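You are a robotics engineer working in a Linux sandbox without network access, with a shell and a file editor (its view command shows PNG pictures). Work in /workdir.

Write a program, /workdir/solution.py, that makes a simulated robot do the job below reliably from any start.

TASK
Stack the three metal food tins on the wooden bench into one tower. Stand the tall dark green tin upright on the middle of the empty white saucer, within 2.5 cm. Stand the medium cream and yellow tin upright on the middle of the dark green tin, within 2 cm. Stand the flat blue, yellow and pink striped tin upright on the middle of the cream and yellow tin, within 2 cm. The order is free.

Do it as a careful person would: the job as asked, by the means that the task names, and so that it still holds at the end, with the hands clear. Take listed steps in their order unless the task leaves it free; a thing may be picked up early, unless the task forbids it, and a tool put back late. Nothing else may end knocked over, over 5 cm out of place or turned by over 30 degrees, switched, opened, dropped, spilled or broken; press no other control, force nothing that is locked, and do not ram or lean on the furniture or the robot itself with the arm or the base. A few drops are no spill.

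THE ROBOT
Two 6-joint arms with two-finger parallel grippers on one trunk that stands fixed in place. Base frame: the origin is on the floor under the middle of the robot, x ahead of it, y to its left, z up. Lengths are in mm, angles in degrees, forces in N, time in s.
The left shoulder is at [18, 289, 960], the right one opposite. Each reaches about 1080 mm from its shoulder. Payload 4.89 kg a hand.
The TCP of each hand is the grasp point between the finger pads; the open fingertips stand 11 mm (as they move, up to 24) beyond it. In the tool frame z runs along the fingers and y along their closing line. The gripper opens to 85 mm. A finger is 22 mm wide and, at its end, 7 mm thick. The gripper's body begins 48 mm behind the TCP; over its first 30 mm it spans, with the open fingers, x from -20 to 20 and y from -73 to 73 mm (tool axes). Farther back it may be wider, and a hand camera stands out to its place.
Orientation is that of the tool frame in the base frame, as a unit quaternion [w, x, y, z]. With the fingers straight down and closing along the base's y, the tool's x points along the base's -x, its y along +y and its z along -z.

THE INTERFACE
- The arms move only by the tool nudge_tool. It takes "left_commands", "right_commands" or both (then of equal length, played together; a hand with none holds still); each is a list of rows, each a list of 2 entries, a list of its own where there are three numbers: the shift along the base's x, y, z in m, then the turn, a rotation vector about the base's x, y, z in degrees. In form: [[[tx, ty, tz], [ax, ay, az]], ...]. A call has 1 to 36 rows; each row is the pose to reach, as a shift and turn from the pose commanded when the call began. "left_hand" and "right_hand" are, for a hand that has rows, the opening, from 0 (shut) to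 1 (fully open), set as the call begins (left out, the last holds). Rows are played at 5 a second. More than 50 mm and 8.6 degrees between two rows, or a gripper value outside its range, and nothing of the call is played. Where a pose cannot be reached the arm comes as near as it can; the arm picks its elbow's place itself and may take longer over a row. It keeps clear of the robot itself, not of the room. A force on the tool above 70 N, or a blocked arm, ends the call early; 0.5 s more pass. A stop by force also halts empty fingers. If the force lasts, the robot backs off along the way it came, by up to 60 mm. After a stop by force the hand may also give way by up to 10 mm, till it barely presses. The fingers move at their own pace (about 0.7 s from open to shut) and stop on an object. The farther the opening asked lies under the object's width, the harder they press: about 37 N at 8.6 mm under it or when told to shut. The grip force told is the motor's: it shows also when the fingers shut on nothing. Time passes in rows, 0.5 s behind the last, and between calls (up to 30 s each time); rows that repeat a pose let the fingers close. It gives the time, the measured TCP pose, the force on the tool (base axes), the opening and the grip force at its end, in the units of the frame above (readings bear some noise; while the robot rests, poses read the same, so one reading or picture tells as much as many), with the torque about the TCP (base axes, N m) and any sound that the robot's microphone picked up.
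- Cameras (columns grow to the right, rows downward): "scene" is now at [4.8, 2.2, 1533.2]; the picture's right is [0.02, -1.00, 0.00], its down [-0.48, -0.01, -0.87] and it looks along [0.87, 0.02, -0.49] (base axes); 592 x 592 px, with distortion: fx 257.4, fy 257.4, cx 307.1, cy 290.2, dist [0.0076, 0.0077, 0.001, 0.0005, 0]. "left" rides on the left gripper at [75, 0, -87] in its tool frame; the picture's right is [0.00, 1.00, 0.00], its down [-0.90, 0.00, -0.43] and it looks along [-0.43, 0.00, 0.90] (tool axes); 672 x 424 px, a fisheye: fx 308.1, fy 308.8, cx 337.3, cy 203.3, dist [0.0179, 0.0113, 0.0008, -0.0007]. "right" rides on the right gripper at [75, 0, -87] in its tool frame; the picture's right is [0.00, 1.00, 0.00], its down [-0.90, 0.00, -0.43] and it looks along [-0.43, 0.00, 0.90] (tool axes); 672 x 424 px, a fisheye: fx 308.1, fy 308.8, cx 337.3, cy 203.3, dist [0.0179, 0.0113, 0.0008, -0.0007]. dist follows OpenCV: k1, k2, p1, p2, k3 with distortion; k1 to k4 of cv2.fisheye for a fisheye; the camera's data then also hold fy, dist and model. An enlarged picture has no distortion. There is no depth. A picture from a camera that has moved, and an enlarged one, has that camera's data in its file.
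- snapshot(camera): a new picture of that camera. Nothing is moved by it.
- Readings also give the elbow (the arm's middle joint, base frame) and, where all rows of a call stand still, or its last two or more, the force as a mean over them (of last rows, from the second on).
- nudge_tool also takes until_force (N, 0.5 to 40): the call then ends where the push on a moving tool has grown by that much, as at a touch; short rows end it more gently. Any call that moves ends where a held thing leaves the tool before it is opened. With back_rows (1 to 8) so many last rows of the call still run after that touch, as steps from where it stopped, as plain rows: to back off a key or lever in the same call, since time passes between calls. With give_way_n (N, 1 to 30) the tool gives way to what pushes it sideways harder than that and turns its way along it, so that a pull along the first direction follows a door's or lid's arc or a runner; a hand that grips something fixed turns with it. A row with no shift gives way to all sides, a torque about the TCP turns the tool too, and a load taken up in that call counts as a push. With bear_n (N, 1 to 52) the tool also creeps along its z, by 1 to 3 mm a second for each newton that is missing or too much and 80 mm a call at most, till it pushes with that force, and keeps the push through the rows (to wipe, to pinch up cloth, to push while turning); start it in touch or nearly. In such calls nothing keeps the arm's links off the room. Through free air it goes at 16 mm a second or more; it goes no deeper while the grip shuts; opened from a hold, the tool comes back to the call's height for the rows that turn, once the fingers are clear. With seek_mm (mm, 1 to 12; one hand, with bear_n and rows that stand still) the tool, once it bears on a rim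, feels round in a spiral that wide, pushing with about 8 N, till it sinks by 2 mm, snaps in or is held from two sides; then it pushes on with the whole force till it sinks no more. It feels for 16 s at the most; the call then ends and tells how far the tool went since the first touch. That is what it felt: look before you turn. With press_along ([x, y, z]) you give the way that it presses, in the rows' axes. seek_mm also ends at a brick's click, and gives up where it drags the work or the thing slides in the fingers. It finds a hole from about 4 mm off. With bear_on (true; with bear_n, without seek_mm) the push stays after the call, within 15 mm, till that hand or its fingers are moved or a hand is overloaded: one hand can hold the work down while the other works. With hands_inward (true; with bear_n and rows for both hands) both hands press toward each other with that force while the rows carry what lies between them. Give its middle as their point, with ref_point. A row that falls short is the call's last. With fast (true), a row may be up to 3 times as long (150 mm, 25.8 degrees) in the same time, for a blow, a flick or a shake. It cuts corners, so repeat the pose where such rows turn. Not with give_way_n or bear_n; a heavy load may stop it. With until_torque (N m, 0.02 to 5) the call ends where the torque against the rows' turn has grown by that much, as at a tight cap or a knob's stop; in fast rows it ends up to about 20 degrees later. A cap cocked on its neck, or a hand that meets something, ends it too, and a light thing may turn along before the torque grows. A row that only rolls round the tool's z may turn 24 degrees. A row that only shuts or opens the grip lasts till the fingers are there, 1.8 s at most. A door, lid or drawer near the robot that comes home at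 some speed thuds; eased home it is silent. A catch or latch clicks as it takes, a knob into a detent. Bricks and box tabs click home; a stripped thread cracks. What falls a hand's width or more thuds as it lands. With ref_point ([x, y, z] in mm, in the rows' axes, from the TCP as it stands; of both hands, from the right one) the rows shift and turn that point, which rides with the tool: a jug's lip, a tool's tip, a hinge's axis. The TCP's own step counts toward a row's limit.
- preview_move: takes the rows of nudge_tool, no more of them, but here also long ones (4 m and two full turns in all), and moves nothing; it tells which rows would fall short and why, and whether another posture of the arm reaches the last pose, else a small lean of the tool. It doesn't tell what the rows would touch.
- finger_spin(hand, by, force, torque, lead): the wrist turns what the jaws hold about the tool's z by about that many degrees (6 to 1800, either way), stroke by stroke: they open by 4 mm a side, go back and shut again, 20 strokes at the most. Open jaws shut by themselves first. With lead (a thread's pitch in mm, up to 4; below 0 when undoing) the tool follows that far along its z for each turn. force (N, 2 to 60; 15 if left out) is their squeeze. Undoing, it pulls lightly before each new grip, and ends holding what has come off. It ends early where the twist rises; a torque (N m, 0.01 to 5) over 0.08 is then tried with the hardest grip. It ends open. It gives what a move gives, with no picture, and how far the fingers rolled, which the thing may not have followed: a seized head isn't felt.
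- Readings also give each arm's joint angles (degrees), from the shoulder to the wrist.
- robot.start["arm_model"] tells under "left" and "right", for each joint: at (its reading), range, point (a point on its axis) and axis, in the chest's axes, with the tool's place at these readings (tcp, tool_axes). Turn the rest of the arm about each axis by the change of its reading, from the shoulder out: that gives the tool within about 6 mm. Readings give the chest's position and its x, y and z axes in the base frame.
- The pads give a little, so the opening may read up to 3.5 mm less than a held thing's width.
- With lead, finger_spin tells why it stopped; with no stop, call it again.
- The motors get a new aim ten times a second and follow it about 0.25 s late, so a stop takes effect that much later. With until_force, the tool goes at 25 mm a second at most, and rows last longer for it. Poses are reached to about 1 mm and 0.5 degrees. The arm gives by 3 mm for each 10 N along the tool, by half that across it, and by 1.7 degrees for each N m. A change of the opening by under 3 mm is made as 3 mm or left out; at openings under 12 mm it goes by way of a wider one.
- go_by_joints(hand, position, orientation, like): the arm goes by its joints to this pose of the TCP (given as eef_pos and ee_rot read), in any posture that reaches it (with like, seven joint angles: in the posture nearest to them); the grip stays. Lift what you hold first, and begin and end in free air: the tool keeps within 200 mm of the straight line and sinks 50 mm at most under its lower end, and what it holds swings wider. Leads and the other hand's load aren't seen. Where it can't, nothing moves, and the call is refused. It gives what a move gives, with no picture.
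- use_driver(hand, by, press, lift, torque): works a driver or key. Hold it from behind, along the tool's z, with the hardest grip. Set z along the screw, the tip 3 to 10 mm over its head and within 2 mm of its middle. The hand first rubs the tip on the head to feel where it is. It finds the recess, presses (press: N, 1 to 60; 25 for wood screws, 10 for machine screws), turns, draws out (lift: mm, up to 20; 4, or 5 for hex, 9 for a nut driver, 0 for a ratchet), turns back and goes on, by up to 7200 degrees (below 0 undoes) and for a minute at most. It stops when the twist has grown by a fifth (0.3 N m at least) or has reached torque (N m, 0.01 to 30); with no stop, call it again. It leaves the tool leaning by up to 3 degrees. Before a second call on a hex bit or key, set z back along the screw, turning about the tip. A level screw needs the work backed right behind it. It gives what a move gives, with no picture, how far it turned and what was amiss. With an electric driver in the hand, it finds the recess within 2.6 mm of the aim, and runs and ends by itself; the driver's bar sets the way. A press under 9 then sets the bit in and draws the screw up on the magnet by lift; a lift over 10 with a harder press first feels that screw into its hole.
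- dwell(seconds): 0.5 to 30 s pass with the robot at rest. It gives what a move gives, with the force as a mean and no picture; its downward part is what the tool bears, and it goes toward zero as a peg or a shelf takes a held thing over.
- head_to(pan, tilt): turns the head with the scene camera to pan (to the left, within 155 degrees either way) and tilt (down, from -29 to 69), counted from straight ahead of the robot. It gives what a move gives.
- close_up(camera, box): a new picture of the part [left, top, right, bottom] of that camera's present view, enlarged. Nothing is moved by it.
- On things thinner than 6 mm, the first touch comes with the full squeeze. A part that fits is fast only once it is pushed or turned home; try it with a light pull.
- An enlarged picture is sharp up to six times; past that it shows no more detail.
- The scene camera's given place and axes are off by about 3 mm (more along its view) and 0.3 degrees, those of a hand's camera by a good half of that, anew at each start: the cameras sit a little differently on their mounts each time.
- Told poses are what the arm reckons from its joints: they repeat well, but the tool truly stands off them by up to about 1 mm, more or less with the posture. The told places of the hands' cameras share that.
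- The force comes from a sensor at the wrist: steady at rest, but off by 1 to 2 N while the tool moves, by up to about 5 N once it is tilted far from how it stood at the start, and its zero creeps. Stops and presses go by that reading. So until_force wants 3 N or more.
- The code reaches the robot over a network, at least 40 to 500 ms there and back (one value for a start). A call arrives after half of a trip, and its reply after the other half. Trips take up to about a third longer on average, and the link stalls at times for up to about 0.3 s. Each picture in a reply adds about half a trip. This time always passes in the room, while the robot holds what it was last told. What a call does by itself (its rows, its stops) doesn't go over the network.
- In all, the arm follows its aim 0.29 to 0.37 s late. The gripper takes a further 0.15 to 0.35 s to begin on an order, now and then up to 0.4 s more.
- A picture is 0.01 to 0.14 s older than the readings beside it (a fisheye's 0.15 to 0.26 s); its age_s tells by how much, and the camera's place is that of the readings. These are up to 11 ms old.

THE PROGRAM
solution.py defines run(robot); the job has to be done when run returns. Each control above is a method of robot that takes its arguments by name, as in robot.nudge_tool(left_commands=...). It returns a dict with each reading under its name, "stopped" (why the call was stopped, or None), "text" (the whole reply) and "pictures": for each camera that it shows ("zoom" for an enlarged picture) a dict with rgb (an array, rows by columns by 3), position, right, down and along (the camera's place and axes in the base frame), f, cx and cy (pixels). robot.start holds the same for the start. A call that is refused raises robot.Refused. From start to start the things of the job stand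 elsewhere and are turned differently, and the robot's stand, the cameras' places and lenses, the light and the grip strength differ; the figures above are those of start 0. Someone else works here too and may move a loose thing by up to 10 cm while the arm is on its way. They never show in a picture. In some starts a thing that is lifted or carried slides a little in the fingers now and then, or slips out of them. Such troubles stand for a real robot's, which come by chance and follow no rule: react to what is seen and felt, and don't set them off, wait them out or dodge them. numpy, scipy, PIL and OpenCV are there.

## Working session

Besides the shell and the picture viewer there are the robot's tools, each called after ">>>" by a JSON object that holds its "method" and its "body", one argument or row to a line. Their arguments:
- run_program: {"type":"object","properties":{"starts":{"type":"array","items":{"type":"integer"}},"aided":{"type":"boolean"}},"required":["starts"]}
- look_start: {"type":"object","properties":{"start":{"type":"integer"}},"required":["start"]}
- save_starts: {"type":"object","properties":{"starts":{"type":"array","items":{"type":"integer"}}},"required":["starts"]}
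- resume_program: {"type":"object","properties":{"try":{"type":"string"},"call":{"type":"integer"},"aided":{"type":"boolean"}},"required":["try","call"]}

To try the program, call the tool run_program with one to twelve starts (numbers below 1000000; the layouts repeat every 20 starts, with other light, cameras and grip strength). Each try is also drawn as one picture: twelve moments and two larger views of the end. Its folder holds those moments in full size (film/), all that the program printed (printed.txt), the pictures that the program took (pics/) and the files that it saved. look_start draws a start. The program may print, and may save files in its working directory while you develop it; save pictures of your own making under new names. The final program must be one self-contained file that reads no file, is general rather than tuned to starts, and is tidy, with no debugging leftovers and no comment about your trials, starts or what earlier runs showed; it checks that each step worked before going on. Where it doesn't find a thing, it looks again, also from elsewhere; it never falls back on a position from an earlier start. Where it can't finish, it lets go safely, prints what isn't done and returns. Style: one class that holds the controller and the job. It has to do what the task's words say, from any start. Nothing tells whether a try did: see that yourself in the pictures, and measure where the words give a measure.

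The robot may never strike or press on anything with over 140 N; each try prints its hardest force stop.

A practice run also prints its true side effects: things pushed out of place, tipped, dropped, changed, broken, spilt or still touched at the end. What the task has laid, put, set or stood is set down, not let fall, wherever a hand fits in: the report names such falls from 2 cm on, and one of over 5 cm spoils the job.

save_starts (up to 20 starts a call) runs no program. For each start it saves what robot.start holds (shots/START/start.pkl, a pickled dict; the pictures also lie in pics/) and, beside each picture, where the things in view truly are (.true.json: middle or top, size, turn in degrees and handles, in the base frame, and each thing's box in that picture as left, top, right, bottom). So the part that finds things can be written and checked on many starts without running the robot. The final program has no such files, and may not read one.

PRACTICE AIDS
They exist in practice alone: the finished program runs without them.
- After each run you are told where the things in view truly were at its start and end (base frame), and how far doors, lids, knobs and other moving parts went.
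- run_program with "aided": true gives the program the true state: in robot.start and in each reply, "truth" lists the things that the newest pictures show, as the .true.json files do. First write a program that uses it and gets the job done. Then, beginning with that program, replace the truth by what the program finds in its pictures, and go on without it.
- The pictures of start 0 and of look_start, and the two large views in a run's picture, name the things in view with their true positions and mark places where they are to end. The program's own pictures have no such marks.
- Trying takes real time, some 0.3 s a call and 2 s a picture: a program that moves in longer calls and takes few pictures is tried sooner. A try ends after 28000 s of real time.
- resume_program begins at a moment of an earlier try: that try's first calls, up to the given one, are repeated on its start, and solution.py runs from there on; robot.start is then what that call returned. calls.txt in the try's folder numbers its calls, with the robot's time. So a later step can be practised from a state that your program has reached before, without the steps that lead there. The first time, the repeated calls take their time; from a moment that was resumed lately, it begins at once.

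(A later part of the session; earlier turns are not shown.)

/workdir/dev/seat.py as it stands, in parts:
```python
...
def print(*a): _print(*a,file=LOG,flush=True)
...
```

>>> {"method": "resume_program", "body": {
  "try": "018_start256",
  "call": 18
}}

```text
start 256: the program ran to its end; ended at 33 s after 3 calls; force stops 1, the hardest at 70 N; side effects: none; picture: runs/020_start256/film.png
truly, at the start (base frame, mm): tin of red peppers middle [614.0, -250.0, 920.0], turned 180.0 degrees; saucer middle [624.0, 59.0, 888.0], turned -87.0 degrees; tin of sweetcorn middle [623.0, -111.0, 910.0], turned -64.0 degrees; tin of tuna middle [621.0, 342.0, 898.0], turned 33.0 degrees; lid of the almonds jar middle [754.0, 150.0, 994.0], turned -90.0 degrees; jar of almonds middle [754.0, 150.0, 939.0], turned -90.0 degrees; almond dish middle [754.0, 290.0, 903.0], turned 180.0 degrees; crumb dish middle [754.0, -10.0, 903.0], turned 180.0 degrees; bottle of cultured milk cap middle [770.0, 520.0, 1073.0], turned -90.0 degrees; dry crust middle [725.0, -160.0, 898.0], turned -180.0 degrees; dry crust middle [770.0, -134.0, 898.0], turned -180.0 degrees
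truly, at the end (base frame, mm): tin of red peppers middle [624.0, -232.0, 920.0], turned 178.0 degrees; saucer middle [624.0, 59.0, 888.0], turned -87.0 degrees; tin of sweetcorn middle [623.0, -111.0, 910.0], turned -64.0 degrees; tin of tuna middle [621.0, 342.0, 898.0], turned 33.0 degrees; dry crust middle [725.0, -160.0, 898.0], turned -180.0 degrees; dry crust middle [764.0, -184.0, 897.0], turned -179.0 degrees; bunch of grapes middle [744.0, -363.0, 907.0], turned 180.0 degrees; crust dish middle [754.0, -160.0, 889.0], turned 180.0 degrees; dry crust middle [770.0, -134.0, 898.0], turned -180.0 degrees; grape dish middle [744.0, -400.0, 891.0], turned 180.0 degrees; bunch of grapes middle [744.0, -438.0, 907.0], turned 180.0 degrees; crumb dish middle [754.0, -10.0, 903.0], turned 180.0 degrees; small glass middle [714.0, -570.0, 925.0], turned 180.0 degrees; bottle of cultured milk cap middle [770.0, 520.0, 1073.0], turned -90.0 degrees; lid of the almonds jar middle [754.0, 150.0, 994.0], turned -90.0 degrees; bread grater crank middle [1030.0, -209.0, 958.0], turned to 0.0 degrees (shut 0.0, open 360.0)
truly, parts that move: bread grater crank turns from 0 (shut) to 360 (open) degrees: 0 at the start, 0 to 0 on the way, 0 at the end
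t: 30.6
left_eef_pos: [380.0, 519.6, 1199.5]
left_ee_rot: [0.0, 0.001, 1.0, 0.0]
left_force: [-0.2, 0.1, -0.5]
left_torque: [-0.05, -0.03, 0.0]
left_width: 85.2
left_gripper_force: 0.1
left_joint angles: [-40.8, -24.1, 0.0, 100.3, 76.2, 90.0, -40.9]
left_elbow: [-67.0, 301.0, 1347.9]
right_eef_pos: [611.5, -250.3, 1055.3]
right_ee_rot: [0.004, -0.001, 1.0, 0.001]
right_force: [0.3, 0.3, 0.0]
right_torque: [-0.02, 0.03, 0.02]
right_width: 0.0
right_gripper_force: 27.2
right_joint angles: [3.6, 10.3, 0.0, 91.7, 102.4, 89.9, 3.5]
right_elbow: [135.1, -407.9, 1378.0]
right joints allow a turn about the tool's z of: [170.0, -170.0]
chest position: [-0.0, -0.0, 960.0]
chest axes: [[1.0, 0.0, 0.0], [0.0, 1.0, 0.0], [0.0, 0.0, 1.0]]
head pan, tilt: [-0.1, 42.0]
stops so far: 1, the hardest at 70 N
{'right_eef_pos': [611.5, -250.3, 1055.3], 'right_ee_rot': [0.004, -0.001, 1.0, 0.001], 'right_force': [0.3, 0.3, 0.0], 'right_torque': [-0.02, 0.03, 0.02], 'right_width': 0.0, 'right_gripper_force': 27.2, 'right_joint angles': [3.6, 10.3, 0.0, 91.7, 102.4, 89.9, 3.5], 'right_elbow': [135.1, -407.9, 1378.0]}
{'right_eef_pos': [611.5, -250.3, 1055.2], 'right_ee_rot': [0.004, -0.001, 1.0, 0.001], 'right_force': [0.3, 0.2, 0.1], 'right_mean force': [0.12, 0.21, 0.07], 'right_torque': [-0.01, 0.03, 0.02], 'right_width': 0.0, 'right_gripper_force': 27.6, 'right_joint angles': [3.6, 10.3, 0.0, 91.7, 102.4, 89.9, 3.5], 'right_elbow': [135.1, -407.9, 1378.0]}
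```

>>> {"method": "resume_program", "body": {
  "try": "018_start256",
  "call": 19
}}

```text
start 256: the program ran to its end; ended at 35 s after 3 calls; force stops 1, the hardest at 70 N; side effects: none; picture: runs/021_start256/film.png
truly, at the start (base frame, mm): tin of red peppers middle [614.0, -250.0, 920.0], turned 180.0 degrees; saucer middle [624.0, 59.0, 888.0], turned -87.0 degrees; tin of sweetcorn middle [623.0, -111.0, 910.0], turned -64.0 degrees; tin of tuna middle [621.0, 342.0, 898.0], turned 33.0 degrees; lid of the almonds jar middle [754.0, 150.0, 994.0], turned -90.0 degrees; jar of almonds middle [754.0, 150.0, 939.0], turned -90.0 degrees; almond dish middle [754.0, 290.0, 903.0], turned 180.0 degrees; crumb dish middle [754.0, -10.0, 903.0], turned 180.0 degrees; bottle of cultured milk cap middle [770.0, 520.0, 1073.0], turned -90.0 degrees; dry crust middle [725.0, -160.0, 898.0], turned -180.0 degrees; dry crust middle [770.0, -134.0, 898.0], turned -180.0 degrees
truly, at the end (base frame, mm): tin of red peppers middle [624.0, -232.0, 920.0], turned 178.0 degrees; saucer middle [624.0, 59.0, 888.0], turned -87.0 degrees; tin of sweetcorn middle [623.0, -111.0, 910.0], turned -64.0 degrees; tin of tuna middle [621.0, 342.0, 898.0], turned 33.0 degrees; dry crust middle [725.0, -160.0, 898.0], turned -180.0 degrees; dry crust middle [764.0, -184.0, 897.0], turned -179.0 degrees; bunch of grapes middle [744.0, -363.0, 907.0], turned 180.0 degrees; crust dish middle [754.0, -160.0, 889.0], turned 180.0 degrees; dry crust middle [770.0, -134.0, 898.0], turned -180.0 degrees; grape dish middle [744.0, -400.0, 891.0], turned 180.0 degrees; bunch of grapes middle [744.0, -438.0, 907.0], turned 180.0 degrees; crumb dish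 middle [754.0, -10.0, 903.0], turned 180.0 degrees; small glass middle [714.0, -570.0, 925.0], turned 180.0 degrees; bottle of cultured milk cap middle [770.0, 520.0, 1073.0], turned -90.0 degrees; lid of the almonds jar middle [754.0, 150.0, 994.0], turned -90.0 degrees; bread grater crank middle [1030.0, -209.0, 958.0], turned to 0.0 degrees (shut 0.0, open 360.0)
truly, parts that move: bread grater crank turns from 0 (shut) to 360 (open) degrees: 0 at the start, 0 to 0 on the way, 0 at the end
t: 33.3
left_eef_pos: [380.0, 519.6, 1199.6]
left_ee_rot: [0.0, 0.001, 1.0, 0.0]
left_force: [-0.2, -0.1, -0.6]
left_mean force: [-0.19, 0.03, -0.43]
left_torque: [-0.03, -0.03, 0.01]
left_width: 85.2
left_gripper_force: 0.1
left_joint angles: [-40.8, -24.1, 0.0, 100.3, 76.2, 90.0, -40.9]
left_elbow: [-67.1, 301.1, 1348.0]
right_eef_pos: [611.8, -250.6, 1055.2]
right_ee_rot: [0.004, -0.001, 1.0, 0.001]
right_force: [0.2, 0.3, -0.1]
right_mean force: [0.12, 0.2, 0.09]
right_torque: [-0.02, 0.02, 0.02]
right_width: 84.7
right_gripper_force: 0.1
right_joint angles: [3.6, 10.3, 0.0, 91.7, 102.4, 89.9, 3.5]
right_elbow: [136.1, -408.0, 1377.9]
right joints allow a turn about the tool's z of: [170.0, -170.0]
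chest position: [-0.0, -0.0, 960.0]
chest axes: [[1.0, 0.0, 0.0], [0.0, 1.0, 0.0], [0.0, 0.0, 1.0]]
head pan, tilt: [-0.1, 42.0]
stops so far: 1, the hardest at 70 N
{'right_eef_pos': [611.8, -250.6, 1055.2], 'right_ee_rot': [0.004, -0.001, 1.0, 0.001], 'right_force': [0.2, 0.3, -0.1], 'right_mean force': [0.12, 0.2, 0.09], 'right_torque': [-0.02, 0.02, 0.02], 'right_width': 84.7, 'right_gripper_force': 0.1, 'right_joint angles': [3.6, 10.3, 0.0, 91.7, 102.4, 89.9, 3.5], 'right_elbow': [136.1, -408.0, 1377.9]}
{'right_eef_pos': [611.8, -250.6, 1055.2], 'right_ee_rot': [0.004, -0.001, 1.0, 0.001], 'right_force': [0.2, 0.2, 0.2], 'right_mean force': [0.12, 0.19, 0.1], 'right_torque': [-0.01, 0.02, 0.02], 'right_width': 84.7, 'right_gripper_force': 0.1, 'right_joint angles': [3.6, 10.3, 0.0, 91.7, 102.4, 89.9, 3.5], 'right_elbow': [136.1, -408.0, 1377.9]}
```

```bash
cd /workdir && cp dev/main.py solution.py && cmp solution.py runs/018_start256/solution.py && echo restored; ls runs | tail -5
```

```text
restored
018_start235
018_start256
019_start256
020_start256
021_start256
```

```bash
cd /workdir && cmp solution.py runs/018_start256/solution.py && cmp solution.py runs/017_start180/solution.py && echo "solution.py = the file of the last 24 tries"
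echo "force stops printed:"; grep -l "passed its limit" runs/*/printed.txt
echo "retries in the last 24:"; grep -H "Trying again\|Putting back\|Not done" runs/017_*/printed.txt runs/018_*/printed.txt | cut -c1-130
ls runs/019_start256/pics
python3 - <<'E'
from PIL import Image
import glob
fs=[f for f in sorted(glob.glob('runs/019_start256/pics/*.png')) if 'right' in f or 'zoom' in f][-2:]
fs.append('runs/018_start256/pics/109_zoom.png')
print(fs)
ims=[Image.open(f).convert('RGB') for f in fs]
out=Image.new('RGB',(sum(i.width for i in ims),max(i.height for i in ims)))
x=0
for i in ims: out.paste(i,(x,0)); x+=i.width
out.save('dev/m256b.png')
E
```

```text
solution.py = the file of the last 24 tries
force stops printed:
runs/018_start256/printed.txt
runs/019_start256/printed.txt
retries in the last 24:
runs/017_start172/printed.txt:Trying again: the cream tin is no longer where it was.
runs/017_start172/printed.txt:Trying again: the striped tin slipped out of the fingers.
runs/017_start174/printed.txt:Trying again: the green tin slipped out of the fingers.
runs/017_start175/printed.txt:Trying again: the cream tin is no longer where it was.
runs/017_start177/printed.txt:Trying again: the green tin is no longer where it was.
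runs/018_start182/printed.txt:Trying again: the green tin slipped out of the fingers.
runs/018_start183/printed.txt:Trying again: the green tin is no longer where it was.
runs/018_start184/printed.txt:Trying again: the green tin is no longer where it was.
runs/018_start184/printed.txt:Trying again: the striped tin slipped out of the fingers.
runs/018_start185/printed.txt:Trying again: the green tin is no longer where it was.
runs/018_start188/printed.txt:Trying again: the green tin is no longer where it was.
runs/018_start256/printed.txt:Trying again: the right hand did not get to its place (stopped in row 4 (right hand): the force on t
runs/018_start256/printed.txt:Putting back: the green tin slipped out of the fingers.
023_right.json
023_right.png
024_zoom.json
024_zoom.png
['runs/019_start256/pics/023_right.png', 'runs/019_start256/pics/024_zoom.png', 'runs/018_start256/pics/109_zoom.png']
```

View /workdir/dev/m256b.png

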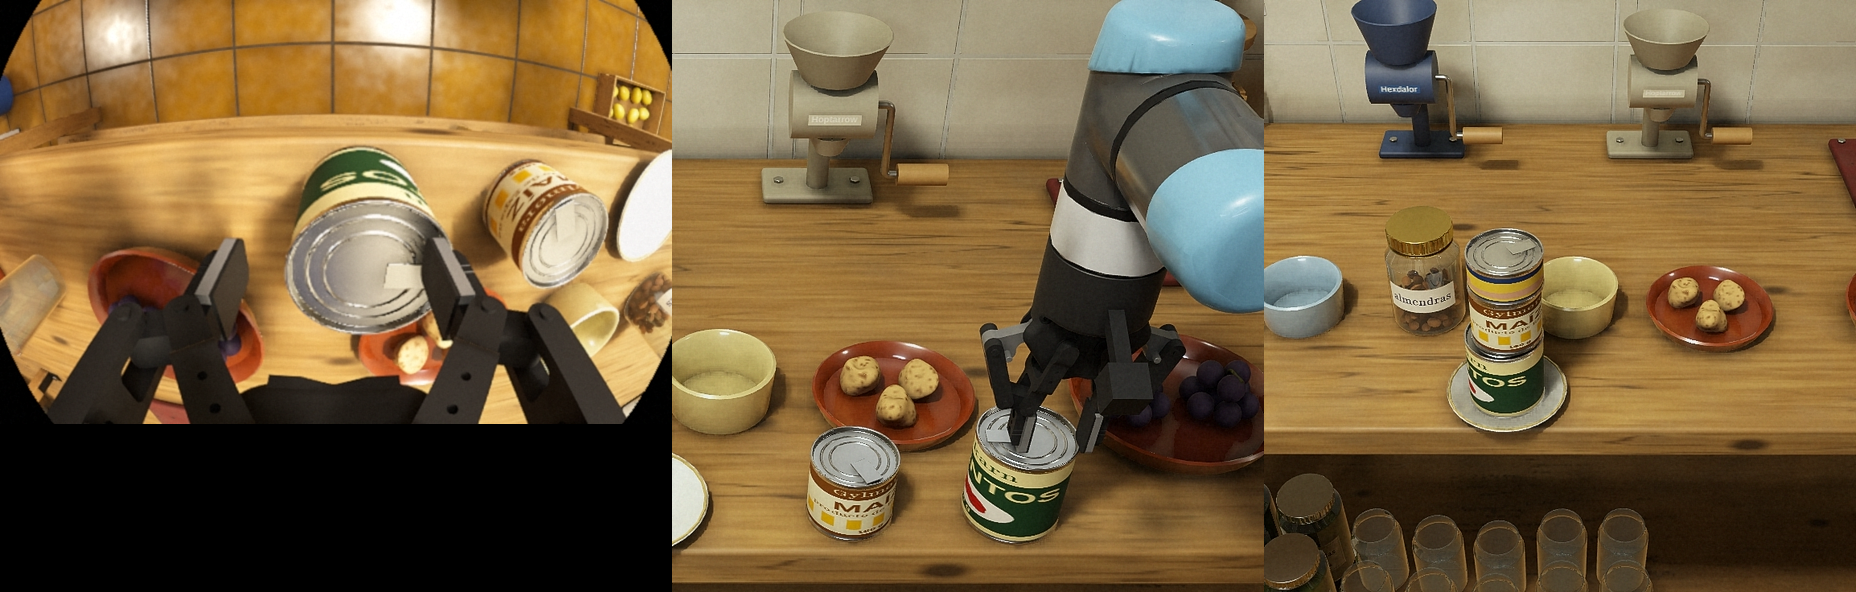

